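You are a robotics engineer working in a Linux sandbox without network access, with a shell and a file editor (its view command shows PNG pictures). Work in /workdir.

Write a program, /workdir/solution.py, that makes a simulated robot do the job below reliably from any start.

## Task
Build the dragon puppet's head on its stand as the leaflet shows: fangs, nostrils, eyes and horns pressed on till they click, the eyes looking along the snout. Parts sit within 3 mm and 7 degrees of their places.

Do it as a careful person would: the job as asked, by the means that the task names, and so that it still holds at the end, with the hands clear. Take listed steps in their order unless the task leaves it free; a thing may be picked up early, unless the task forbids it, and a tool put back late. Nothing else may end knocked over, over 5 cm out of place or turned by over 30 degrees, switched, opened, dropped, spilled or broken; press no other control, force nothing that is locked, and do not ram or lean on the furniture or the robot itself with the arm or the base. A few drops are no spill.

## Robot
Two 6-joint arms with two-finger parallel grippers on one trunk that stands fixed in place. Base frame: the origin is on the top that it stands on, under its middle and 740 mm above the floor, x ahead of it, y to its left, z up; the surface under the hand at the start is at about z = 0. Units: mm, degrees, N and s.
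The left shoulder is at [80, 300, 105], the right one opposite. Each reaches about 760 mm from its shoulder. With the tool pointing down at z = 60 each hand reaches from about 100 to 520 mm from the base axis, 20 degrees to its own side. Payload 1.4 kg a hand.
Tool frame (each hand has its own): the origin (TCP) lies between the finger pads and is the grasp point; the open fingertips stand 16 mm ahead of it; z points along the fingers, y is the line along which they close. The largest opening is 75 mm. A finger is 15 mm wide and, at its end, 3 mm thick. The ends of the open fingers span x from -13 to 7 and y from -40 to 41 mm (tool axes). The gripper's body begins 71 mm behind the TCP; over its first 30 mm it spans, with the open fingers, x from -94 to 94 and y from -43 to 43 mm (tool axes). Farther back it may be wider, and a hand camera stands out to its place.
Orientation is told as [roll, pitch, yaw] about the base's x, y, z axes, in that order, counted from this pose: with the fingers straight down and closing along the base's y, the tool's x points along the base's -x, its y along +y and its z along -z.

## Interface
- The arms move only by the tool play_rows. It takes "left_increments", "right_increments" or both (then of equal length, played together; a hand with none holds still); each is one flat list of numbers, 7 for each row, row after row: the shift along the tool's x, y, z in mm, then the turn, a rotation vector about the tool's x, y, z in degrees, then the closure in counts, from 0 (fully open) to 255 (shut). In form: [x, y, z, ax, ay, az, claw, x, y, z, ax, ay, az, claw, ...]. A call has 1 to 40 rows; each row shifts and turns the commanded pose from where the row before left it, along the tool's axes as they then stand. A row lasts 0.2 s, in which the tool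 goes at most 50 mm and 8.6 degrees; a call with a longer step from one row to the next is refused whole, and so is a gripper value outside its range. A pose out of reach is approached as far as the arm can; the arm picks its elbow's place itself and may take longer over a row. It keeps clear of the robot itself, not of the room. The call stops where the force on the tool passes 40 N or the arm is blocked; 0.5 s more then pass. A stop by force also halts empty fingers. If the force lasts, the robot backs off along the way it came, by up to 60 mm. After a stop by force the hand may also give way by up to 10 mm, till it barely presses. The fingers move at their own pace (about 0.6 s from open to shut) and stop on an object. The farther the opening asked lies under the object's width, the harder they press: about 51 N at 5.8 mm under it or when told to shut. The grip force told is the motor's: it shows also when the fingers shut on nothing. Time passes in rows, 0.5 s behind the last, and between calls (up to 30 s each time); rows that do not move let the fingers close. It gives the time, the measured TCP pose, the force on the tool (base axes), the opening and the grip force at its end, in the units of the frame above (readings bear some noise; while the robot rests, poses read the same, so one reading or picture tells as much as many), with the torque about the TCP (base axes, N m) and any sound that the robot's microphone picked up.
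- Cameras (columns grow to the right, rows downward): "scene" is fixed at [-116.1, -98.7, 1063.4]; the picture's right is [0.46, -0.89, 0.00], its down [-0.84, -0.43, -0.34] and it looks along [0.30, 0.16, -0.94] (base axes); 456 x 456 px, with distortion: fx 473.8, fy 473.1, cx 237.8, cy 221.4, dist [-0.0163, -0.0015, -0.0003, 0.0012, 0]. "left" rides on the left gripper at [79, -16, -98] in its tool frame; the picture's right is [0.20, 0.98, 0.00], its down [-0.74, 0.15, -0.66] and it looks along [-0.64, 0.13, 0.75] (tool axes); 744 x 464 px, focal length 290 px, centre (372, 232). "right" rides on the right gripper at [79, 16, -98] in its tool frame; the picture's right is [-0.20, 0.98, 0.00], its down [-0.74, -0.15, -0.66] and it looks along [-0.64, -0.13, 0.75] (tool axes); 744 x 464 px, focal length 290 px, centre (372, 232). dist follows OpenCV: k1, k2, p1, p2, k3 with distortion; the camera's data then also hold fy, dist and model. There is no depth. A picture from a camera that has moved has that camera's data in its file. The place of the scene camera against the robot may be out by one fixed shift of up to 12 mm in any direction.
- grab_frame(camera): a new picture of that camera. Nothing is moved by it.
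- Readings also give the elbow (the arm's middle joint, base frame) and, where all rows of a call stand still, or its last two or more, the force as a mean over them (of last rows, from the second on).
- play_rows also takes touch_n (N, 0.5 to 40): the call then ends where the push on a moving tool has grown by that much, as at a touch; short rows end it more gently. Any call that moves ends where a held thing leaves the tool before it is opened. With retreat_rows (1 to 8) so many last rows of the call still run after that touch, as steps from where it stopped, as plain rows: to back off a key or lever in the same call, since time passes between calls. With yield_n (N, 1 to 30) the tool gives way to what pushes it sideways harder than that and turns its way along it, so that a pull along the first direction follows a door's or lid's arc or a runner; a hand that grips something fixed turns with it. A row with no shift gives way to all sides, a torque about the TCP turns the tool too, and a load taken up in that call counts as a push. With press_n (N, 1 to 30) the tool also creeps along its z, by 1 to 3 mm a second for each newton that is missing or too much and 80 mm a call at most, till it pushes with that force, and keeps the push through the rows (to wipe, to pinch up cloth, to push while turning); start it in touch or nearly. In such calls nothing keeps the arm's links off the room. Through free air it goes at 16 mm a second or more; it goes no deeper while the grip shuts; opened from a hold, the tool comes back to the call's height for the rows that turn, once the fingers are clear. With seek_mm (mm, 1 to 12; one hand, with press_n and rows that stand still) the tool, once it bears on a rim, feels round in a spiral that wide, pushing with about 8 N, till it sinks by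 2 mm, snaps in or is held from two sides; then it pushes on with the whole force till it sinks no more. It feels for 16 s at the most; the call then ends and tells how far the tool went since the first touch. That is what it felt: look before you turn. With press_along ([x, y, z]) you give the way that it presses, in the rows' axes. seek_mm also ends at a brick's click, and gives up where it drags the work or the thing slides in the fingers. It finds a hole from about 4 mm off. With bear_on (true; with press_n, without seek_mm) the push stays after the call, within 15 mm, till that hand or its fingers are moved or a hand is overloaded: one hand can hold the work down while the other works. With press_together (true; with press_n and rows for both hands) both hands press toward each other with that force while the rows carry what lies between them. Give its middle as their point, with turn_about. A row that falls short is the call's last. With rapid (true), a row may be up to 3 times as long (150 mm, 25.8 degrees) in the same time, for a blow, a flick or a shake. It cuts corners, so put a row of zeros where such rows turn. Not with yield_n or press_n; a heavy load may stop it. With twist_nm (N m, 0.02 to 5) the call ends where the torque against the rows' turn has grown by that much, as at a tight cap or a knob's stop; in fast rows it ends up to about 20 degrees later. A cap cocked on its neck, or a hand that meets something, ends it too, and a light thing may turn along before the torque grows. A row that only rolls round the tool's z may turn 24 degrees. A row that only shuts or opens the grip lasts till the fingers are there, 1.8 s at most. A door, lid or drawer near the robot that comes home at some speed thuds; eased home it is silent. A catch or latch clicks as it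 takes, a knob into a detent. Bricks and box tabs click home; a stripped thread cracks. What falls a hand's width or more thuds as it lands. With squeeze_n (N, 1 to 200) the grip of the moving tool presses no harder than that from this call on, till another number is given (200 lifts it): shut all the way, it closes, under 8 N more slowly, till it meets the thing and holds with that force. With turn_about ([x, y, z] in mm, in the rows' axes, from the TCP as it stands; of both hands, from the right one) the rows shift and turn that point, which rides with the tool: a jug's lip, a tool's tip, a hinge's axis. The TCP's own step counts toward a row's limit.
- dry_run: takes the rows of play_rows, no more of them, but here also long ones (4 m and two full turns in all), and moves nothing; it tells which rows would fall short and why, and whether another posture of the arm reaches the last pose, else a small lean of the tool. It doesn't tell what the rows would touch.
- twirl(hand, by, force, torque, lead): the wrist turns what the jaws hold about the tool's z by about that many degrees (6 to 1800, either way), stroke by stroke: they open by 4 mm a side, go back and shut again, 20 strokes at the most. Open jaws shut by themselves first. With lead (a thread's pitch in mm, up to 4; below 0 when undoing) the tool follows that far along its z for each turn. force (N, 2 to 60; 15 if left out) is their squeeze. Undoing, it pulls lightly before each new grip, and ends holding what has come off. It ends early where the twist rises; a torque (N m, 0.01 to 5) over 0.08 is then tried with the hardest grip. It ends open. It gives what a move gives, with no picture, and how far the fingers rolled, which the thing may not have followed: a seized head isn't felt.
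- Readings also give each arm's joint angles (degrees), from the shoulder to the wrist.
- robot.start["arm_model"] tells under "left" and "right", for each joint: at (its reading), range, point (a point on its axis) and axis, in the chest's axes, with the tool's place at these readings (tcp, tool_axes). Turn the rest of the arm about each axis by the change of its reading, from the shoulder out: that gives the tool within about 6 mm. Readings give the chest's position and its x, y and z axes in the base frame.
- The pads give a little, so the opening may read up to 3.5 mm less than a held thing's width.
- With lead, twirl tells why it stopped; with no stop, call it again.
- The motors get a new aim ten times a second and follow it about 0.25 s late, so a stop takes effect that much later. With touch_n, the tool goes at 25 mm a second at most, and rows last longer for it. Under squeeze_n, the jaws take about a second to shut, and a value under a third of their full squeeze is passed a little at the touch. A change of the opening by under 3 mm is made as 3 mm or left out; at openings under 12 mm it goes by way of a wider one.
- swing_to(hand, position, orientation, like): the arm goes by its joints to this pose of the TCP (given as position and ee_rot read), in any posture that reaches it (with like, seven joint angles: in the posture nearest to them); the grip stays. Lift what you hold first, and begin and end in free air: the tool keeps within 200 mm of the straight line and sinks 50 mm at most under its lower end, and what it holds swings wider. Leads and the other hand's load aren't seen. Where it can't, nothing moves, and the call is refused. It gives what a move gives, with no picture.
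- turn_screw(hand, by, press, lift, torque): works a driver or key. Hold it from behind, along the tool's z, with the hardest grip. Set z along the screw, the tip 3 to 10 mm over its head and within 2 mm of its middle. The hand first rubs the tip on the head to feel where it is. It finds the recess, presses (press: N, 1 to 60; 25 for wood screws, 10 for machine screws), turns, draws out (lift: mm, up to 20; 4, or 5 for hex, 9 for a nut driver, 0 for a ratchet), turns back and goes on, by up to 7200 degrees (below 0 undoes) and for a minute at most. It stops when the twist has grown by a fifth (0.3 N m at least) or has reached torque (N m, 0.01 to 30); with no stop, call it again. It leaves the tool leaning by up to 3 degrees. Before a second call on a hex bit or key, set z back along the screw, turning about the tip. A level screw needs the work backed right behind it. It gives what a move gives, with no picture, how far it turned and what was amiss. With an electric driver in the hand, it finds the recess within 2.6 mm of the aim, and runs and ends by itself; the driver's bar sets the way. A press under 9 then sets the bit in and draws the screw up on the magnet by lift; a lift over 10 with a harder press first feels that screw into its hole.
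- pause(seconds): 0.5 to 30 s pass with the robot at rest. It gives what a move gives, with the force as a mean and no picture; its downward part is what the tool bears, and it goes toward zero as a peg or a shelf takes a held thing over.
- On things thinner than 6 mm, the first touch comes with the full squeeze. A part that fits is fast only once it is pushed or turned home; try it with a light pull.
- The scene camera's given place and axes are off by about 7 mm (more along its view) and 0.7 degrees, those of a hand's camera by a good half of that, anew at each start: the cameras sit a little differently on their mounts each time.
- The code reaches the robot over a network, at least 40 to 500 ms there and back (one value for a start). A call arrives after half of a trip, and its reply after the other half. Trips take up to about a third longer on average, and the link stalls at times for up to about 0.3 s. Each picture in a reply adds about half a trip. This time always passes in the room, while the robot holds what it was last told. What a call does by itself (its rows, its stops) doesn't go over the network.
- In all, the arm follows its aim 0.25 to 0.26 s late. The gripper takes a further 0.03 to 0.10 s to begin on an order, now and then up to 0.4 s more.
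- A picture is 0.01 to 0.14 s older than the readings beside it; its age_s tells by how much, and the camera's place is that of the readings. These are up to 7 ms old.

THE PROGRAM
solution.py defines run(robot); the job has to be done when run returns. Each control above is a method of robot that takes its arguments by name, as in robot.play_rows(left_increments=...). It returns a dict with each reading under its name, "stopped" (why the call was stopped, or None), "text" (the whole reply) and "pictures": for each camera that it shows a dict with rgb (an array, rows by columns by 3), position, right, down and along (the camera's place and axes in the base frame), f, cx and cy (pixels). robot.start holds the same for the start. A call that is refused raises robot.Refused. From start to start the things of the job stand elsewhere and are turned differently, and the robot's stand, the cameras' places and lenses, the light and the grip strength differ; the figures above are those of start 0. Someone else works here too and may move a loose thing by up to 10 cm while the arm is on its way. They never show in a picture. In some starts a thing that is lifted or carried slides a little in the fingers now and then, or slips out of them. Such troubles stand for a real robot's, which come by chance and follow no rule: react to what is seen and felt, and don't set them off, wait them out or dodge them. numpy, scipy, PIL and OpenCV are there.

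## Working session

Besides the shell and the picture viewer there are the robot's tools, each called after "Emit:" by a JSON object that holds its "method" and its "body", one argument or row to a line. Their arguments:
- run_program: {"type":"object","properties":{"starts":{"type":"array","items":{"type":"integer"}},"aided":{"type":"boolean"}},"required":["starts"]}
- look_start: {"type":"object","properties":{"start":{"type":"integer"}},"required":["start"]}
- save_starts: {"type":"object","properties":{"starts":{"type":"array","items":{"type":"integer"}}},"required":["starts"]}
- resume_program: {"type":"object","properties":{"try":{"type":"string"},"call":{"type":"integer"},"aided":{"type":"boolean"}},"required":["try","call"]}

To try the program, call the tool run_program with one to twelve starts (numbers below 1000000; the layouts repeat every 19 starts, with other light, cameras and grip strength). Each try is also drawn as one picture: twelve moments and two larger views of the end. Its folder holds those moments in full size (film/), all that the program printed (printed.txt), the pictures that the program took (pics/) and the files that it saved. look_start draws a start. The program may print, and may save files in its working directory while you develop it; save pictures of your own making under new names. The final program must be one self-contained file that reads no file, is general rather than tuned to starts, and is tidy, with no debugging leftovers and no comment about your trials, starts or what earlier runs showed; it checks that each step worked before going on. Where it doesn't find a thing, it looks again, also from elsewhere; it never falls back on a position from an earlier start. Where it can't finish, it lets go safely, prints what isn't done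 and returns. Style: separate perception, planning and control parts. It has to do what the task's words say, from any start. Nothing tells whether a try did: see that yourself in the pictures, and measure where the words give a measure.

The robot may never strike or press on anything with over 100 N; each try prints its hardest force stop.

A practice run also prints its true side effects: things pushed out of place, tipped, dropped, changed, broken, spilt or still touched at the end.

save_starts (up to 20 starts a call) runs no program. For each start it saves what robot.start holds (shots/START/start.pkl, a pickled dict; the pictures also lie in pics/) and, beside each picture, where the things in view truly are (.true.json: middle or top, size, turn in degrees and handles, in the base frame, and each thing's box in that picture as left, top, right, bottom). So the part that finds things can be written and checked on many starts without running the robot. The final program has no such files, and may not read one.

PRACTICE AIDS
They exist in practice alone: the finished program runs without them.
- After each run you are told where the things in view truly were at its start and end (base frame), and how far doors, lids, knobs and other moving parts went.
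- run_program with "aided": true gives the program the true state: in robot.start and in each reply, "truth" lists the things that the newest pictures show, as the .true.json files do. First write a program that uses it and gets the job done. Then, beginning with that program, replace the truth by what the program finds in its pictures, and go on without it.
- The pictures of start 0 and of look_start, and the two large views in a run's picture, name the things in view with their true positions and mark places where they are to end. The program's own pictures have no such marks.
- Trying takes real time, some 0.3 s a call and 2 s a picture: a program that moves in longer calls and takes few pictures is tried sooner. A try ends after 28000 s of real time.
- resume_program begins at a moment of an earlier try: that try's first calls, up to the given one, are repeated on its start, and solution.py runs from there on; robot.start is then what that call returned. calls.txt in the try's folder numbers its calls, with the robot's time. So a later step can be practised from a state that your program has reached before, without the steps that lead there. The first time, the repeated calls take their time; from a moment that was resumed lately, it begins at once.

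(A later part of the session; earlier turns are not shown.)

```bash
cd /workdir; cat tmp/o1 tmp/o2 | grep -v blocks | cut -c1-220; wc -l src/*
```

```text
2 41s 17 ['le0.51', 'st0.68', 'ra0.68']  sku61 jaw77 ton74(d4) fri61(d4) cre75 ear92 ear86(d4) hor80[[ 385. -156.   16.]] pin70 hor58 nos77 nos74 fan82 fan68 fan68[[247. 100.  16.]] fan39 eye37(d6) MISSING [('eye', 1)]
7 33s 16 ['le0.51', 'st0.65', 'ra0.65']  sku58 jaw69 ton77(tilt 11/0) fri63 cre72 ear94 ear89 hor89[[ 343. -280.   16.]] hor79 pin47 nos81 nos61(tilt 84/0) fan79 eye65 fan52 fan49 MISSING [('fang', 1), ('eye', 1)]
0 35s 18 ['le0.53', 'st0.69', 'ra0.68']  sku64 jaw77 ton82 fri61 cre79 ear93 ear85(d4) hor88[[ 250. -208.   16.]] pin85 hor82 nos72 nos47(d5)(tilt 171/0) fan79 fan79 eye70 fan68 fan46[[519. 382.   5.]] eye39(d5) MISSING 
1 42s 18 ['le0.53', 'st0.67', 'ra0.58']  sku46 jaw72 ton85 fri55 cre76 ear90 ear88 pin59 hor49[[ 377. -461.    6.]] hor45 nos82 nos55 fan75 fan72 fan69 eye60[[ 370. -279.   23.]] eye54 fan49 MISSING []
3 37s 18 ['le0.50', 'st0.68', 'ra0.68']  sku65 jaw68 ton88 fri59 cre81 ear88 ear79 hor88 hor82[[ 214. -167.   16.]] pin63 nos81 nos60 fan79 fan70 fan69 fan60 eye60[[ 209. -215.   23.]] eye33(tilt 56/0) MISSING []
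5 32s 17 ['le0.40', 'st0.66', 'ra0.67']  sku44 jaw73 ton90 fri57 cre76 ear90 ear87 pin76 hor66[[ 183. -204.   12.]] hor55 nos74(d4) nos72(d4) fan82 fan77 fan66 eye59(d4) fan35 MISSING [('eye', 1)]
8 45s 18 ['le0.41', 'st0.69', 'ra0.60']  sku60 jaw75 ton69 fri59 cre85 ear87(d4) ear31(d5)(tilt 12/0) hor79 pin74 hor62[[ 160. -398.    7.]] nos77 nos71(d4) fan89 fan79 fan72 fan72 eye68[[ 248. -318.   23.]] eye39(d4) MI
9 40s 18 ['le0.42', 'st0.61', 'ra0.54']  sku72(d7) jaw69(d6) ton76(d7) fri55(d7) cre81(d5) ear91(d7) ear87(d8) hor83(d5) pin70 hor69[[ 295. -345.   12.]] nos76(d8) nos55(d5) fan77[[287. 366.  16.]] fan70(d6) eye65(d5) fa
10 39s 18 ['le0.49', 'st0.71', 'ra0.64']  sku73 jaw73 ton88 fri58 cre77 ear91 ear87(d4) hor79 pin63 hor54(d4) nos76 nos74 fan88 fan81 eye59[[ 219. -217.   23.]] eye59(d4) fan50[[512. 255.   7.]] fan45 MISSING []
13 36s 18 ['le0.49', 'st0.72', 'ra0.58']  sku64 jaw71 ton90[[254. 424.  15.]] fri64 cre86 ear90 ear73 hor84 pin72 hor67 nos77 nos57 fan83 fan80 fan73[[214. 417.  16.]] eye69 fan63 eye33 MISSING []
16 33s 17 ['le0.49', 'st0.67', 'ra0.66']  sku62 jaw68 ton91 fri60 cre74 ear93 ear88 hor84 pin66 hor50 nos77 nos57 fan86[[282. 406.  16.]] fan83 fan59[[211. 412.  15.]] eye48 fan42 MISSING [('eye', 1)]
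17 36s 18 ['le0.49', 'st0.69', 'ra0.63']  sku56 jaw76 ton87 fri58 cre83 ear82 ear76 hor77[[ 369. -254.   17.]] pin74 hor59 nos77 nos48 fan86[[250. 305.  19.]] fan77 eye66 fan61 fan56 eye42 MISSING []
  206 src/a_geometry.py
  140 src/b_solids.py
  235 src/c_kit.py
  382 src/d_fitting.py
  226 src/d_search.py
  228 src/e_world.py
  199 src/f_space.py
  196 src/g_grasping.py
   91 src/h_control.py
   54 src/i_job.py
 1957 total
```

```bash
cd /workdir; cat src/a_geometry.py src/b_solids.py
```

```text
"""Builds the dragon puppet's head on its stand with two arms.

Parts of the program, in order: geometry and kinematics, the kit's shapes,
perception, planning, control, and the job itself. Units are mm, degrees, N.
"""
import collections
import functools
import itertools
import math
import time

import cv2
import numpy as np
from scipy.optimize import least_squares
from scipy.spatial import ConvexHull, cKDTree
from scipy.spatial.transform import Rotation

# ======================================================================
# Geometry and kinematics
# ======================================================================

X, Y, Z = np.eye(3)
SIDES = ("left", "right")
SIGN = {"left": 1, "right": -1}
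OTHER = {"left": "right", "right": "left"}
RANDOM = np.random.default_rng(0)
TOOL_DOWN = np.diag([-1.0, 1.0, -1.0])

ARM_BASE = np.array([60.0, 300.0, 105.0])
SHOULDER, UPPER_ARM, FOREARM, WRIST, HAND, TCP_OFFSET = 20.0, 264.0, 252.25, 74.0, 166.3, 44.0
ELBOW_BEND = 13.77
JOINT_LOW = np.array([-100.0, -88.0, 24.0, -88.0, 10.0, -118.0])
JOINT_HIGH = np.array([100.0, 118.0, 175.0, 88.0, 170.0, 118.0])


class Trouble(Exception):
    """A step did not come off and has to be tried anew or given up."""


def unit(v):
    v = np.asarray(v, float)
    return v / np.maximum(np.linalg.norm(v, axis=-1, keepdims=True), 1e-12)


def norm(v):
    return np.linalg.norm(v, axis=-1)


def turn(vector):
    """Rotation matrix of a rotation vector in degrees."""
    return cv2.Rodrigues(np.radians(np.asarray(vector, float)))[0]


def turn_vector(rotation):
    return Rotation.from_matrix(rotation[..., :3, :3]).as_rotvec(degrees=True)


def angle_between(a, b):
    return math.degrees(math.acos(np.clip(unit(a) @ unit(b), -1, 1)))


def turn_onto(a, b):
    """Smallest rotation that takes direction a to direction b."""
    axis = np.cross(a, b)
    if norm(axis) < 1e-9:
        axis = np.cross(a, X if abs(unit(a)[0]) < 0.9 else Y)
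    return turn(unit(axis) * angle_between(a, b))


def pose(rotation=None, position=(0, 0, 0)):
    out = np.eye(4)
    if rotation is not None:
        out[:3, :3] = rotation
    out[:3, 3] = position
    return out


def shifted(frame, shift):
    return pose(frame[:3, :3], frame[:3, 3] + shift)


def turned_about(frame, rotation, point):
    return pose(rotation @ frame[:3, :3], point + rotation @ (frame[:3, 3] - point))


def inverse(frame):
    return pose(frame[:3, :3].T, -frame[:3, :3].T @ frame[:3, 3])


def apply(frame, points):
    return np.asarray(points, float) @ frame[:3, :3].T + frame[:3, 3]


def blend(a, b, share):
    rotation = a[:3, :3] @ turn(turn_vector(a[:3, :3].T @ b[:3, :3]) * share)
    return pose(rotation, a[:3, 3] + (b[:3, 3] - a[:3, 3]) * share)


def gap(a, b):
    """Distance and angle between two poses."""
    return norm(a[:3, 3] - b[:3, 3]), norm(turn_vector(a[:3, :3].T @ b[:3, :3]))


def arm_base(side):
    return ARM_BASE * [1, SIGN[side], 1]


def forward(side, joints):
    """Tool poses, and points and axes of the six joints, for joint angles of shape (..., 6)."""
    s = SIGN[side]
    q = np.radians(joints)[..., None]
    heading = -s * q[..., 0, :]
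    out = np.cos(heading) * X + np.sin(heading) * Y
    across = np.cos(heading) * Y - np.sin(heading) * X

    def leaning(angle):
        return np.sin(angle) * out + np.cos(angle) * Z

    pitch = q[..., 1, :] + q[..., 2, :] + q[..., 3, :]
    base = arm_base(side) + 0 * out
    shoulder = base + SHOULDER * out
    elbow = shoulder + UPPER_ARM * leaning(q[..., 1, :])
    wrist = elbow + FOREARM * leaning(q[..., 1, :] + q[..., 2, :] - math.radians(ELBOW_BEND))
    hand = wrist + WRIST * leaning(pitch)
    swing, roll = s * (q[..., 4, :] - math.pi / 2), -s * q[..., 5, :]
    hinge = leaning(pitch + math.pi / 2)
    z = np.cos(swing) * leaning(pitch) + np.sin(swing) * across
    sideways = np.cos(swing) * across - np.sin(swing) * leaning(pitch)
    x = np.cos(roll) * hinge + np.sin(roll) * sideways
    y = np.cos(roll) * sideways - np.sin(roll) * hinge
    tool = np.zeros(out.shape[:-1] + (4, 4))
    tool[..., :3, :] = np.stack([x, y, z, hand + HAND * z + TCP_OFFSET * x], -1)
    tool[..., 3, 3] = 1
    points = np.stack([base, shoulder, elbow, wrist, hand, hand], -2)
    axes = np.stack([-s * Z + 0 * out, across, across, across, -s * hinge, -s * z], -2)
    return tool, points, axes


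def backward(side, tool):
    """Joint angles for tool poses of shape (..., 4, 4); out of reach, the elbow comes out straight."""
    s = SIGN[side]
    x, z = tool[..., :3, 0], tool[..., :3, 2]
    hand = tool[..., :3, 3] - HAND * z - TCP_OFFSET * x - arm_base(side)
    heading = np.arctan2(hand[..., 1], hand[..., 0])
    cos, sin = np.cos(heading), np.sin(heading)
    z_out, z_across = z[..., 0] * cos + z[..., 1] * sin, z[..., 1] * cos - z[..., 0] * sin
    x_out, x_across = x[..., 0] * cos + x[..., 1] * sin, x[..., 1] * cos - x[..., 0] * sin
    swing = np.arcsin(np.clip(z_across, -1, 1))
    pitch = np.arctan2(z_out, z[..., 2]) % (2 * math.pi)
    x_along = x_out * np.sin(pitch) + x[..., 2] * np.cos(pitch)
    roll = np.arctan2(np.cos(swing) * x_across - np.sin(swing) * x_along,
                      x_out * np.cos(pitch) - x[..., 2] * np.sin(pitch))
    reach = np.hypot(hand[..., 0], hand[..., 1]) - SHOULDER - WRIST * np.sin(pitch)
    height = hand[..., 2] - WRIST * np.cos(pitch)
    bend = np.arccos(np.clip((reach ** 2 + height ** 2 - UPPER_ARM ** 2 - FOREARM ** 2)
                             / (2 * UPPER_ARM * FOREARM), -1, 1))
    shoulder = np.arctan2(reach, height) - np.arctan2(FOREARM * np.sin(bend), UPPER_ARM + FOREARM * np.cos(bend))
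    elbow = bend + math.radians(ELBOW_BEND)
    return np.degrees(np.stack([-s * heading, shoulder, elbow, pitch - shoulder - elbow,
                                math.pi / 2 + s * swing, -s * roll], -1))


def joint_margin(joints):
    return np.minimum(joints - JOINT_LOW, JOINT_HIGH - joints).min(-1)


def joint_torques(side, joints, point, force):
    """Torques (N m) that a force at a point of the tool puts on the joints."""
    _, points, axes = forward(side, joints)
    lever = np.asarray(point)[..., None, :] - points
    return (np.cross(lever, np.asarray(force)[..., None, :]) * axes).sum(-1) / 1000


def weight_torques(side, joints):
    """Torques (N m) of the arm's own weight."""
    tool, points, axes = forward(side, joints)
    _, shoulder, elbow, wrist, hand, _ = np.moveaxis(points, -2, 0)
    camera = tool[..., :3, 3] + tool[..., :3, :3] @ [79.0, 0.0, -98.0]
    masses = ((1.0, (shoulder + 2 * elbow) / 3, 2), (1.0, (elbow + 2 * wrist) / 3, 3), (0.4, hand, 4),
              (0.7, hand + 70 * tool[..., :3, 2], 6), (0.08, camera, 6))
    total = 0
    for mass, centre, joints_before in masses:
        torque = (np.cross(centre[..., None, :] - points, -Z) * axes).sum(-1)
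        total = total + mass * 9.81e-3 * torque * (np.arange(6) < joints_before)
    return total


def frames_along(z, towards):
    """Rotations with the given z axes whose x axes lie as near as can be to towards."""
    z = unit(z)
    y = unit(np.cross(z, towards))
    return np.stack([np.cross(y, z), y, np.broadcast_to(z, y.shape)], -1)


def poses(rotations, positions):
    out = np.zeros(np.broadcast_shapes(rotations.shape[:-2], np.shape(positions)[:-1]) + (4, 4))
    out[..., :3, :3], out[..., :3, 3], out[..., 3, 3] = rotations, positions, 1
    return out


def moved_by(frames, shifts):
    return poses(frames[..., :3, :3], frames[..., :3, 3] + shifts)


def turns_about(axis, angles):
    return Rotation.from_rotvec(np.asarray(angles, float)[:, None] * axis, degrees=True).as_matrix()


# ======================================================================
# The kit's shapes
# ======================================================================

class Hull:
    """A convex piece of a thing. Its outline is looked for in pictures if it has a paint."""

    def __init__(self, points, paint=None):
        points = np.asarray(points, float)
        hull = ConvexHull(points)
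        self.paint = paint
        self.points = points[hull.vertices]
        self.centre = (self.points.min(0) + self.points.max(0)) / 2
        self.inside = self.points.mean(0)
        self.radius = norm(self.points - self.centre).max()
        self.planes = np.unique(hull.equations.round(4), axis=0)
        face, corner = np.nonzero(hull.neighbors > np.arange(len(hull.neighbors))[:, None])
        first, second = hull.equations[face], hull.equations[hull.neighbors[face, corner]]
        real = (first[:, :3] * second[:, :3]).sum(1) < 1 - 1e-7
        self.faces = first[real], second[real]
        self.ends = tuple(points[hull.simplices[face, (corner + k) % 3]][real] for k in (1, 2))
        self.triangles = points[hull.simplices]
        self.half = np.ptp(self.points, axis=0) / 2
        diagonal = np.abs(self.points - self.centre)[:, :2].sum(1).max()
        self.rounding = min((self.half[:2].sum() - diagonal) / (2 - math.sqrt(2)), self.half[:2].min())

    def outline(self, eye):
        """The edges that bound the piece as seen from eye, each with a point on its inner side."""
        first, second = (plane[:, :3] @ eye + plane[:, 3] > 0 for plane in self.faces)
        start, end = (points[first != second] for points in self.ends)
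        return start, end, np.broadcast_to(self.inside, start.shape)

    def blocks(self, eye, points):
        """Whether the piece lies between eye and each of the points."""
        at_eye = self.planes[:, :3] @ eye + self.planes[:, 3]
        at_point = points @ self.planes[:, :3].T + self.planes[:, 3]
        crossing = at_eye / np.where(np.abs(at_eye - at_point) < 1e-9, 1e-9, at_eye - at_point)
        enter = np.where(at_eye > 0, np.where(at_point < at_eye, crossing, np.inf), 0).max(1)
        leave = np.where((at_eye <= 0) & (at_point > 0), crossing, 1).min(1)
        return enter < leave

    def skin(self, spacing):
        """Points spread over the piece, its corners and edges first."""
        count = int(norm(self.triangles - np.roll(self.triangles, 1, 1)).max() / spacing * 2) + 2
        shares = np.array([(i, j, count - i - j) for i in range(count + 1) for j in range(count + 1 - i)]) / count
        points = np.einsum("sk,tkd->tsd", shares, self.triangles).reshape(-1, 3)
        points = points[np.argsort(-norm((points - self.centre) / self.half))]
        tree, open_, kept = cKDTree(points), np.ones(len(points), bool), []
        while open_.any():
            kept.append(points[open_.argmax()])
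            open_[tree.query_ball_point(kept[-1], 0.8 * spacing)] = False
        return np.array(kept)


class Mark:
    """A line on a flat face, with the given paint on its left as seen from outside."""

    def __init__(self, points, facing, paint, closed=True):
        points = np.asarray(points, float)
        self.paint = paint
        self.facing = unit(facing)
        self.start, self.end = points, np.roll(points, -1, 0)
        if not closed:
            self.start, self.end = self.start[:-1], self.end[:-1]
        self.inside = self.start + unit(np.cross(self.facing, self.end - self.start))

    def outline(self, eye):
        seen = unit(eye - self.start) @ self.facing > 0.17
        return self.start[seen], self.end[seen], self.inside[seen]


def rounded(x0, x1, half_width, back, front=None, inset=0.0):
    """Counter-clockwise outline of a rectangle with rounded corners at its back (x0) and front (x1)."""
    front = back if front is None else front
    out = []
    for quarter, (radius, sx, sy) in enumerate(((front, 1, 1), (back, -1, 1), (back, -1, -1), (front, 1, -1))):
        r = max(radius - inset, 0.05)
        centre = np.array([(x1 if sx > 0 else x0) - sx * (inset + r), sy * (half_width - inset - r)])
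        angles = np.radians(90 * quarter + np.linspace(0, 90, 7))
        out.append(centre + r * np.c_[np.cos(angles), np.sin(angles)])
    return np.vstack(out)


def rectangle(x0, x1, y0, y1):
    return np.array([(x0, y0), (x1, y0), (x1, y1), (x0, y1)], float)


def circle(radius, x=0.0, y=0.0, count=28):
    angles = np.arange(count) * 2 * math.pi / count
    return radius * (1 + 3.3 / count ** 2) * np.c_[np.cos(angles), np.sin(angles)] + [x, y]


def level(outline, z):
    return np.c_[outline, np.full(len(outline), z)]


def block(x0, x1, y0, y1, z0, z1):
    return np.array(list(itertools.product((x0, x1), (y0, y1), (z0, z1))), float)


def slab(x0, x1, half_width, z0, z1, back, front, below, above):
    """Points of a rounded slab whose lower and upper edges have the given fillets."""
    rings = []
    for angle in np.radians([0, 30, 60, 90]):
        rise, inset = 1 - math.sin(angle), 1 - math.cos(angle)
        rings.append(level(rounded(x0, x1, half_width, back, front, below * inset), z0 + below * rise))
        rings.append(level(rounded(x0, x1, half_width, back, front, above * inset), z1 - above * rise))
    return np.vstack(rings)


def lathe(profile, x=0.0, y=0.0, count=28):
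    """Points of a turned piece, from (radius, height) pairs."""
    return np.vstack([level(circle(r, x, y, count), z) for r, z in profile])


def facing_mark(outline, centre, facing, paint):
    """A mark whose flat outline is laid on the face through centre."""
    return Mark(level(outline, 0.0) @ turn_onto(Z, np.asarray(facing, float)).T + centre, facing, paint)


class Shape:
    """Convex pieces and marks in a thing's own axes."""

    def __init__(self, hulls, marks=()):
        self.hulls, self.marks = list(hulls), list(marks)
        self.points = np.vstack([hull.points for hull in self.hulls])
        self.low, self.high = self.points.min(0), self.points.max(0)
        self.centre = (self.low + self.high) / 2
        self.radius = norm(self.points - self.centre).max()

    def outside(self, points):
        """About how far points lie outside."""
        return np.min([(points @ hull.planes[:, :3].T + hull.planes[:, 3]).max(-1) for hull in self.hulls], 0)

    @functools.cache
    def balls(self, spacing, radius):
        """The surface as a cloud of balls: x, y, z, radius."""
        return level(np.vstack([hull.skin(spacing) for hull in self.hulls]), radius)
```

```bash
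cd /workdir; cat src/c_kit.py
```

```text
# Paints: a line of tints (redness, blueness) from end to end, its width, the darkest and the brightest.
PAINTS = {
    "black": ((0.02, -0.02), (0.25, -0.33), 0.13, 4, 90),
    "blue": ((-0.22, 0.29), (-0.08, 0.17), 0.10, 12, 160),
    "brass": ((0.25, -0.68), (0.32, -1.50), 0.13, 12, 255),
    "green": ((-0.24, -0.35), (-0.55, -0.80), 0.16, 12, 255),
    "iris": ((0.26, -0.70), (0.35, -1.80), 0.15, 25, 255),
    "lime": ((-0.06, -0.50), (-0.05, -1.30), 0.13, 20, 255),
    "olive": ((-0.07, -0.52), (-0.07, -1.10), 0.11, 20, 255),
    "orange": ((0.56, -0.70), (0.72, -1.20), 0.15, 20, 255),
    "peg": ((0.18, -0.30), (0.32, -0.55), 0.17, 30, 255),
    "pink": ((0.45, 0.00), (0.70, -0.03), 0.11, 30, 255),
    "purple": ((0.34, 0.15), (0.46, 0.66), 0.16, 15, 255),
    "red": ((0.80, -0.06), (1.40, -0.07), 0.18, 15, 255),
    "scarlet": ((0.80, -0.42), (1.30, -0.22), 0.22, 15, 255),
    "shaded": ((0.19, -0.30), (0.32, -0.56), 0.09, 30, 150),
    "slate": ((-0.01, 0.04), (0.12, -0.15), 0.08, 15, 130),
    "steel": ((0.00, 0.00), (0.12, -0.15), 0.09, 40, 255),
    "white": ((-0.02, 0.02), (0.13, -0.19), 0.08, 55, 255),
    "wood": ((0.16, -0.29), (0.31, -0.54), 0.09, 25, 255),
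    "yellow": ((0.17, -0.68), (0.30, -1.30), 0.13, 20, 255),
}

MAT_TOP, MAT_HALF = 9.0, np.array([146.7, 426.6])
TABLE_BEYOND = (-300.0, 420.0, -645.0, 590.0)
POST_TOP, JAW_FLOOR, JAW_TOP, SNOUT_TOP, SKULL_TOP = 55.3, 18.3, 38.2, 39.0, 57.1
FANG_PEGS = [(x, y) for y in (-16.5, 16.5) for x in (55.6, 95.6)]
TONGUE_PEGS = [(27.7, 0.0), (82.7, 0.0)]
NOSTRIL_PEGS = [(105.6, -12.5), (105.6, 12.5)]
EYE_PEGS = [(-0.3, -15.0), (-0.3, 15.0)]
HORN_PEGS = [(-39.3, -17.0), (-39.3, 17.0)]
EYE_MIDDLE, GAZE = 14.6 * Z, turn(-15 * Y) @ X


def pegs(places, floor, height):
    profile = [(2.4, floor), (2.4, floor + height - 0.8), (1.8, floor + height)]
    return [Hull(lathe(profile, x, y, 16), "peg") for x, y in places]


def hole(outline, z, paint):
    return Mark(level(outline[::-1], z), Z, paint)


def bore(paint):
    return facing_mark(circle(2.7, count=16)[::-1], [0, 0, 0], -Z, paint)


def mirrored(half):
    return half + [(-x, z) for x, z in half[-2::-1]]


def plate(half, paint, cores):
    """An upright 4 mm plate, from one half of its outline and the convex pieces that fill it."""
    x, z = np.array(mirrored(half), float).T
    faces = [Mark(np.c_[-s * x, np.full(len(x), 2.0 * s), z], s * Y, paint, closed=False) for s in (1, -1)]
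    return Shape([Hull([(x, y, z) for x, z in mirrored(core) for y in (-2, 2)]) for core in cores], faces)


def stand_shape():
    posts = [Hull(lathe([(13.9, 14.2), (13.9, POST_TOP)], x), "wood") for x in (-60, 60)]
    pins = [Hull(lathe([(3.9, POST_TOP), (3.9, 64), (3.1, 65)], x), "steel") for x in (-60, 60)]
    return Shape([Hull(slab(-99.9, 99.9, 44.9, 0, 14.2, 15.2, 15.2, 2.2, 2.2), "slate")] + posts + pins)


def jaw_shape():
    hulls = [Hull(slab(-120, 119.9, 26.0, 0, JAW_FLOOR, 8.5, 18.2, 3.9, 3.3), "olive"),
             Hull(slab(-120, 7.6, 25.9, 15.8, JAW_TOP, 5.9, 5.9, 0.3, 0.8), "green")]
    mouth = level(np.roll(rounded(0, 111.7, 22.5, 1, 14.1), -14, 0), JAW_FLOOR)[6:-6]
    marks = [Mark(mouth, Z, "pink", closed=False), hole(rectangle(-111.8, -78.4, -15.3, 15.3), JAW_TOP, "green")]
    marks += [facing_mark(circle(3.2, count=16)[::-1], [-95.2, s * 25.9, 28.2], s * Y, "green") for s in (1, -1)]
    return Shape(hulls + pegs(FANG_PEGS, JAW_FLOOR, 5.6) + pegs(TONGUE_PEGS, JAW_FLOOR, 7.6), marks)


def skull_shape():
    hulls = [Hull(slab(-124.2, 18.4, 28.0, 17.6, SKULL_TOP, 8.5, 8.5, 3.2, 4.4), "green"),
             Hull(slab(0, 123.8, 25.2, 17.2, SNOUT_TOP, 4, 19.1, 2.8, 2.2), "green"),
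             Hull([(x, y, z) for x, z in ((14, 39), (28, 39), (16, 56)) for y in (-19, 19)]),
             Hull(block(-116.3, -83.7, -14.9, 14.9, 0, 18), "wood")]
    hulls += pegs(NOSTRIL_PEGS, SNOUT_TOP, 7.0) + pegs(EYE_PEGS + HORN_PEGS, SKULL_TOP, 6.8)
    slots = [rectangle(-113.5, -109.1, -18.2, 18.2)] + [rectangle(-84.8, -63.8, y - 2.2, y + 2.2) for y in (-18, 18)]
    marks = [hole(rectangle(31.3, 88.3, -2.1, 2.1), SNOUT_TOP, "green")] + [hole(s, SKULL_TOP, "green") for s in slots]
    return Shape(hulls, marks)


def eye_shape():
    ball = [(11.9 * math.sin(a), 14.6 - 11.9 * math.cos(a)) for a in np.radians(np.linspace(45, 175, 12))]
    marks = [bore("white"), facing_mark(circle(7.0), EYE_MIDDLE + 9.6 * GAZE, GAZE, "iris"),
             facing_mark(circle(4.1)[::-1], EYE_MIDDLE + 11.7 * GAZE, GAZE, "iris")]
    return Shape([Hull(lathe(ball), "white"), Hull(lathe([(9.5, 0), (9.5, 7)]), "white")], marks)


def frill_shape():
    spikes = [((46.3, 58.2)[k % 2] * math.cos(k * math.pi / 14), 13.2 + (46.3, 58.2)[k % 2] * math.sin(k * math.pi / 14))
              for k in range(1, 8)]
    return plate([(17.9, 0), (17.9, 11.8)] + spikes, "scarlet",
                 [[(17, 0), (17, 20), (0, 21)], [(17, 13), (54, 26), (43, 48), (24, 63), (0, 68)]])


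def finger_shape(s):
    tip = np.vstack([block(-4.9, 6.6, -0.2 * s, 2.6 * s, 13.7, 13.7), block(-33.4, 6.7, 0.6 * s, 8.2 * s, -18, -18)])
    middle = np.vstack([block(-36, 8.5, -0.5 * s, 10 * s, -16, -16), block(-60, 8.5, -0.5 * s, 20 * s, -41, -41)])
    root = np.vstack([block(-60, 8.5, 0, 20 * s, -41, -41), block(-94, 8.5, -2 * s, 28 * s, -52, -71)])
    return Shape([Hull(tip, "black"), Hull(middle), Hull(root)])


EAR_OUTLINE = [(10, 0), (10, 9), (13.9, 23.9), (9, 37.7), (0, 47.7)]
SHAPES = {
    "table": Shape([Hull(block(-400, 1000, -1200, 1200, -100, 0))]),
    "mat": Shape([Hull(block(-MAT_HALF[0] - 3, MAT_HALF[0] + 3, -MAT_HALF[1] - 3, MAT_HALF[1] + 3, -9, -0.1))],
                 [Mark(level(rectangle(-MAT_HALF[0], MAT_HALF[0], -MAT_HALF[1], MAT_HALF[1]), 0.0), Z, "blue")]),
    "stand": stand_shape(),
    "rack": Shape([Hull(block(-99.8, 99.8, -42.2, 42.2, 0, 11.9), "wood")]),
    "leaflet": Shape([Hull(block(0, 3, -210, 210, 2, 299) @ turn(30 * Y).T, "white")]),
    "jaw": jaw_shape(),
    "skull": skull_shape(),
    "tongue": Shape([Hull(slab(-61.7, 61.7, 7.9, 0, 9.1, 2, 7.4, 0.6, 0.6), "red")],
                    [hole(circle(2.7, x, count=16), 9.1, "red") for x in (-48.3, 6.7)]),
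    "fang": Shape([Hull(lathe([(6, 0), (6, 9), (4.4, 13.1), (1.2, 17.9)]), "white")], [bore("white")]),
    "pin": Shape([Hull(lathe([(7.9, 46.8), (7.9, 61.7), (7.1, 62.5)]), "yellow"),
                  Hull(lathe([(1.5, 0), (2.5, 1.5), (2.5, 46.8)]), "brass")]),
    "crest": plate([(28, 0), (28, 21.7), (18.7, 32.7), (9.3, 21.7), (0, 37.6)], "orange",
                   [[(27.5, 0), (27.5, 21), (0, 21.5)], [(5, 20), (0, 36)]]),
    "nostril": Shape([Hull(lathe([(7.5, 0), (7.9, 3.8), (7.9, 8.8), (5.9, 12)]), "lime")],
                     [hole(circle(3.7), 12.0, "lime"), bore("lime")]),
    "eye": eye_shape(),
    "ear": plate(EAR_OUTLINE, "purple", [[(0.95 * x, 0.98 * z) for x, z in EAR_OUTLINE]]),
    "horn": Shape([Hull(lathe([(8, 0), (8, 15.6), (5.9, 30.5), (1.5, 51.8)]), "yellow")], [bore("yellow")]),
    "frill": frill_shape(),
}

FINGERS = {s: finger_shape(s) for s in (1, -1)}
PALM = Shape([Hull(block(-94, 7, -44, 44, -88, -68)), Hull(lathe([(30, -150), (30, -88)], -TCP_OFFSET, count=12)),
              Hull(block(-93, -70, -20, 20, -112, -88))])
CAMERA_BOX = {side: Shape([Hull(block(72, 101, y - 14, y + 14, -124, -95)), Hull(block(-15, 75, -17, 17, -126, -112))])
              for side, y in (("left", -16), ("right", 16))}
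LINKS = [Shape([Hull(lathe([(radius, -radius), (radius, length + radius)], count=10))])
         for radius, length in ((50, UPPER_ARM), (42, FOREARM), (48, WRIST))]
MAST = Shape([Hull(lathe([(52, 0), (52, 1000)], count=12))])
PEDESTAL = Shape([Hull(lathe([(56, 0), (56, 150)], count=12)), Hull(block(-40, 40, -105, 105, 0, 6))])
FINGERTIP, FULL_OPENING = 15.4, 75.0


def leaning(*angles):
    """Own directions that point up when a thing is tipped about its y axis by these angles."""
    return [turn(angle * Y) @ Z for angle in angles]


def rolled(*angles):
    return [turn(angle * X) @ Z for angle in angles]


# How a kind is looked for: the paints of its bulk, its own directions that may point up, the heights
# over the ground at which it may lie, and heights at which its paint then shows.
Looks = collections.namedtuple("Looks", "paints ups lifts levels")
LOOKS = {
    "stand": Looks(("slate",), [Z], [0], [10]),
    "rack": Looks(("wood",), [Z], [0], [8]),
    "skull": Looks(("green",), rolled(*range(0, 360, 18)) + leaning(-5), [0, 8], [20, 35]),
    "jaw": Looks(("green", "olive", "pink"), rolled(0, 20, -20, 90, -90, 180), [0, 7], [10, 25]),
    "tongue": Looks(("red",), rolled(0, 90), [0], [5, 12]),
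    "frill": Looks(("scarlet",), rolled(0, 90), [0, -9], [2, 20]),
    "crest": Looks(("orange",), rolled(0, 90), [0, -9], [2, 8]),
    "ear": Looks(("purple",), rolled(0, 90), [0, -9], [2, 14]),
    "pin": Looks(("yellow", "brass"), leaning(83, 90, 180), [0, 6], [8, 14]),
    "horn": Looks(("yellow",), leaning(0, 90, 98), [0], [7, 14]),
    "eye": Looks(("white", "iris"), leaning(0, 70, 100, 135, 180), [0], [13]),
    "nostril": Looks(("lime",), leaning(0, 90, 180), [0], [6]),
    "fang": Looks(("white",), leaning(0, 90, 112), [0], [6]),
}
PLATES = ("crest", "ear", "frill")
TURNED = ("fang", "pin", "nostril", "eye", "horn")
LOOK_ALIKES = (("skull",), ("jaw",), ("tongue",), ("frill",), ("crest",), ("ear",), ("pin", "horn"), ("nostril",),
               ("eye", "fang"))

# Where a part belongs: on which base, at which pose on it, how deep it goes in, and whether it has to click.
Seat = collections.namedtuple("Seat", "kind base pose depth clicks")
SEATS = [
    Seat("jaw", "stand", pose(None, POST_TOP * Z), 9.7, False),
    Seat("tongue", "jaw", pose(None, [76.0, 0, JAW_FLOOR]), 7.6, False),
    *(Seat("fang", "jaw", pose(None, [x, y, JAW_FLOOR]), 5.6, True) for x, y in FANG_PEGS),
    Seat("skull", "jaw", pose(None, [5.0, 0, 21.0]), 17.2, False),
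    Seat("pin", "jaw", pose(turn(-90 * X), [-95.2, -20.9, 28.2]), 46.8, False),
    Seat("crest", "skull", pose(None, [59.8, 0, SNOUT_TOP - 9]), 9.0, False),
    *(Seat("nostril", "skull", pose(None, [x, y, SNOUT_TOP]), 7.0, True) for x, y in NOSTRIL_PEGS),
    *(Seat("eye", "skull", pose(None, [x, y, SKULL_TOP]), 6.8, True) for x, y in EYE_PEGS),
    *(Seat("ear", "skull", pose(None, [-74.3, y, SKULL_TOP - 9]), 9.0, False) for y in (-18, 18)),
    *(Seat("horn", "skull", pose(None, [x, y, SKULL_TOP]), 6.8, True) for x, y in HORN_PEGS),
    Seat("frill", "skull", pose(turn(90 * Z), [-111.3, 0, SKULL_TOP - 9]), 9.0, False),
]
COUNTS = collections.Counter(seat.kind for seat in SEATS)


def patch(x, y, z):
    """Points 2 mm apart or less over the given spans (or single values)."""
    spans = [np.linspace(*span, int(abs(span[1] - span[0]) / 2) + 2) if np.ndim(span) else [span] for span in (x, y, z)]
    return np.array(list(itertools.product(*spans)))


# Where a part may be gripped: along which of its axes the fingers close (None: across z from any side), its width
# there, the points midway between the pads, how many of them make a firm grip, and what speaks against the place.
Zone = collections.namedtuple("Zone", "across width points enough drawback")
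ZONES = {
    "jaw": [Zone(Y, 52.0, patch((-45, 5), 0, (4, 36)), 110, 0), Zone(Y, 52.0, patch((-110, 0), 0, (4, 36)), 110, 1),
            Zone(Z, 38.2, patch((-70, 3), (-21, 21), 19.1), 90, 0.5)],
    "skull": [Zone(Y, 56.0, patch((-75, -15), 0, (22, 52)), 110, 0), Zone(Y, 56.0, patch((-115, 10), 0, (22, 52)), 110, 1),
              Zone(Z, 39.7, patch((-80, -5), (-23, 23), 37.2), 90, 0.5), Zone(Z, 21.8, patch((35, 95), (-22, 22), 28.1), 90, 1)],
    "tongue": [Zone(Y, 15.8, patch((-32, -8), 0, (1, 8)), 22, 0), Zone(Y, 15.8, patch((-58, 50), 0, (1, 8)), 22, 1.5),
               Zone(Z, 9.1, patch((-55, 50), (-7, 7), 4.55), 30, 1)],
    "fang": [Zone(None, 12.0, patch(0, 0, (0.5, 9)), 4, 0)],
    "pin": [Zone(None, 15.8, patch(0, 0, (47.5, 61.5)), 5, 0), Zone(None, 5.0, patch(0, 0, (8, 44)), 6, 1)],
    "nostril": [Zone(None, 15.8, patch(0, 0, (2.5, 8.8)), 4, 0)],
    "eye": [Zone(None, 23.8, patch(0, 0, (10.6, 18.6)), 6, 0)],
    "horn": [Zone(None, 16.0, patch(0, 0, (1, 15.6)), 5.5, 0)],
    "crest": [Zone(Y, 4.0, np.vstack([patch((-14, 14), 0, (11, 21)), patch((-3, 3), 0, (23, 31))]), 45, 0),
              Zone(X, 56.0, patch(0, (-1, 1), (1, 21)), 12, 1)],
    "ear": [Zone(Y, 4.0, patch((-8, 8), 0, (16, 38)), 50, 0), Zone(X, 27.8, patch(0, (-1, 1), (20, 28)), 12, 1)],
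    "frill": [Zone(Y, 4.0, patch((-14, 14), 0, (25, 57)), 70, 0), Zone(Y, 4.0, patch((-36, 36), 0, (15, 42)), 70, 1),
              Zone(X, 35.8, patch(0, (-1, 1), (1, 9)), 10, 1)],
}


# The directions that point up when a kind is put down, and from how far askew (degrees) it falls into place.
RESTS = {"jaw": [Z], "skull": leaning(-4.6), "tongue": [Z], "fang": leaning(0, 0, 90), "pin": leaning(84),
         "nostril": leaning(0, 0, 90), "eye": leaning(0, 0, 80), "horn": leaning(0, 0, 98),
         "crest": rolled(90), "ear": rolled(90), "frill": rolled(90)}
RIGHTS_ITSELF = {"fang": 14, "nostril": 18, "eye": 12, "horn": 6}


def sameness(kind):
    """The half turns that leave a kind as it was."""
    if kind == "tongue":
        return [np.eye(4), turned_about(np.eye(4), turn(180 * X), SHAPES[kind].centre)]
    return [np.eye(4), pose(turn(180 * Z))] if kind in PLATES + ("stand", "rack") else [np.eye(4)]
```

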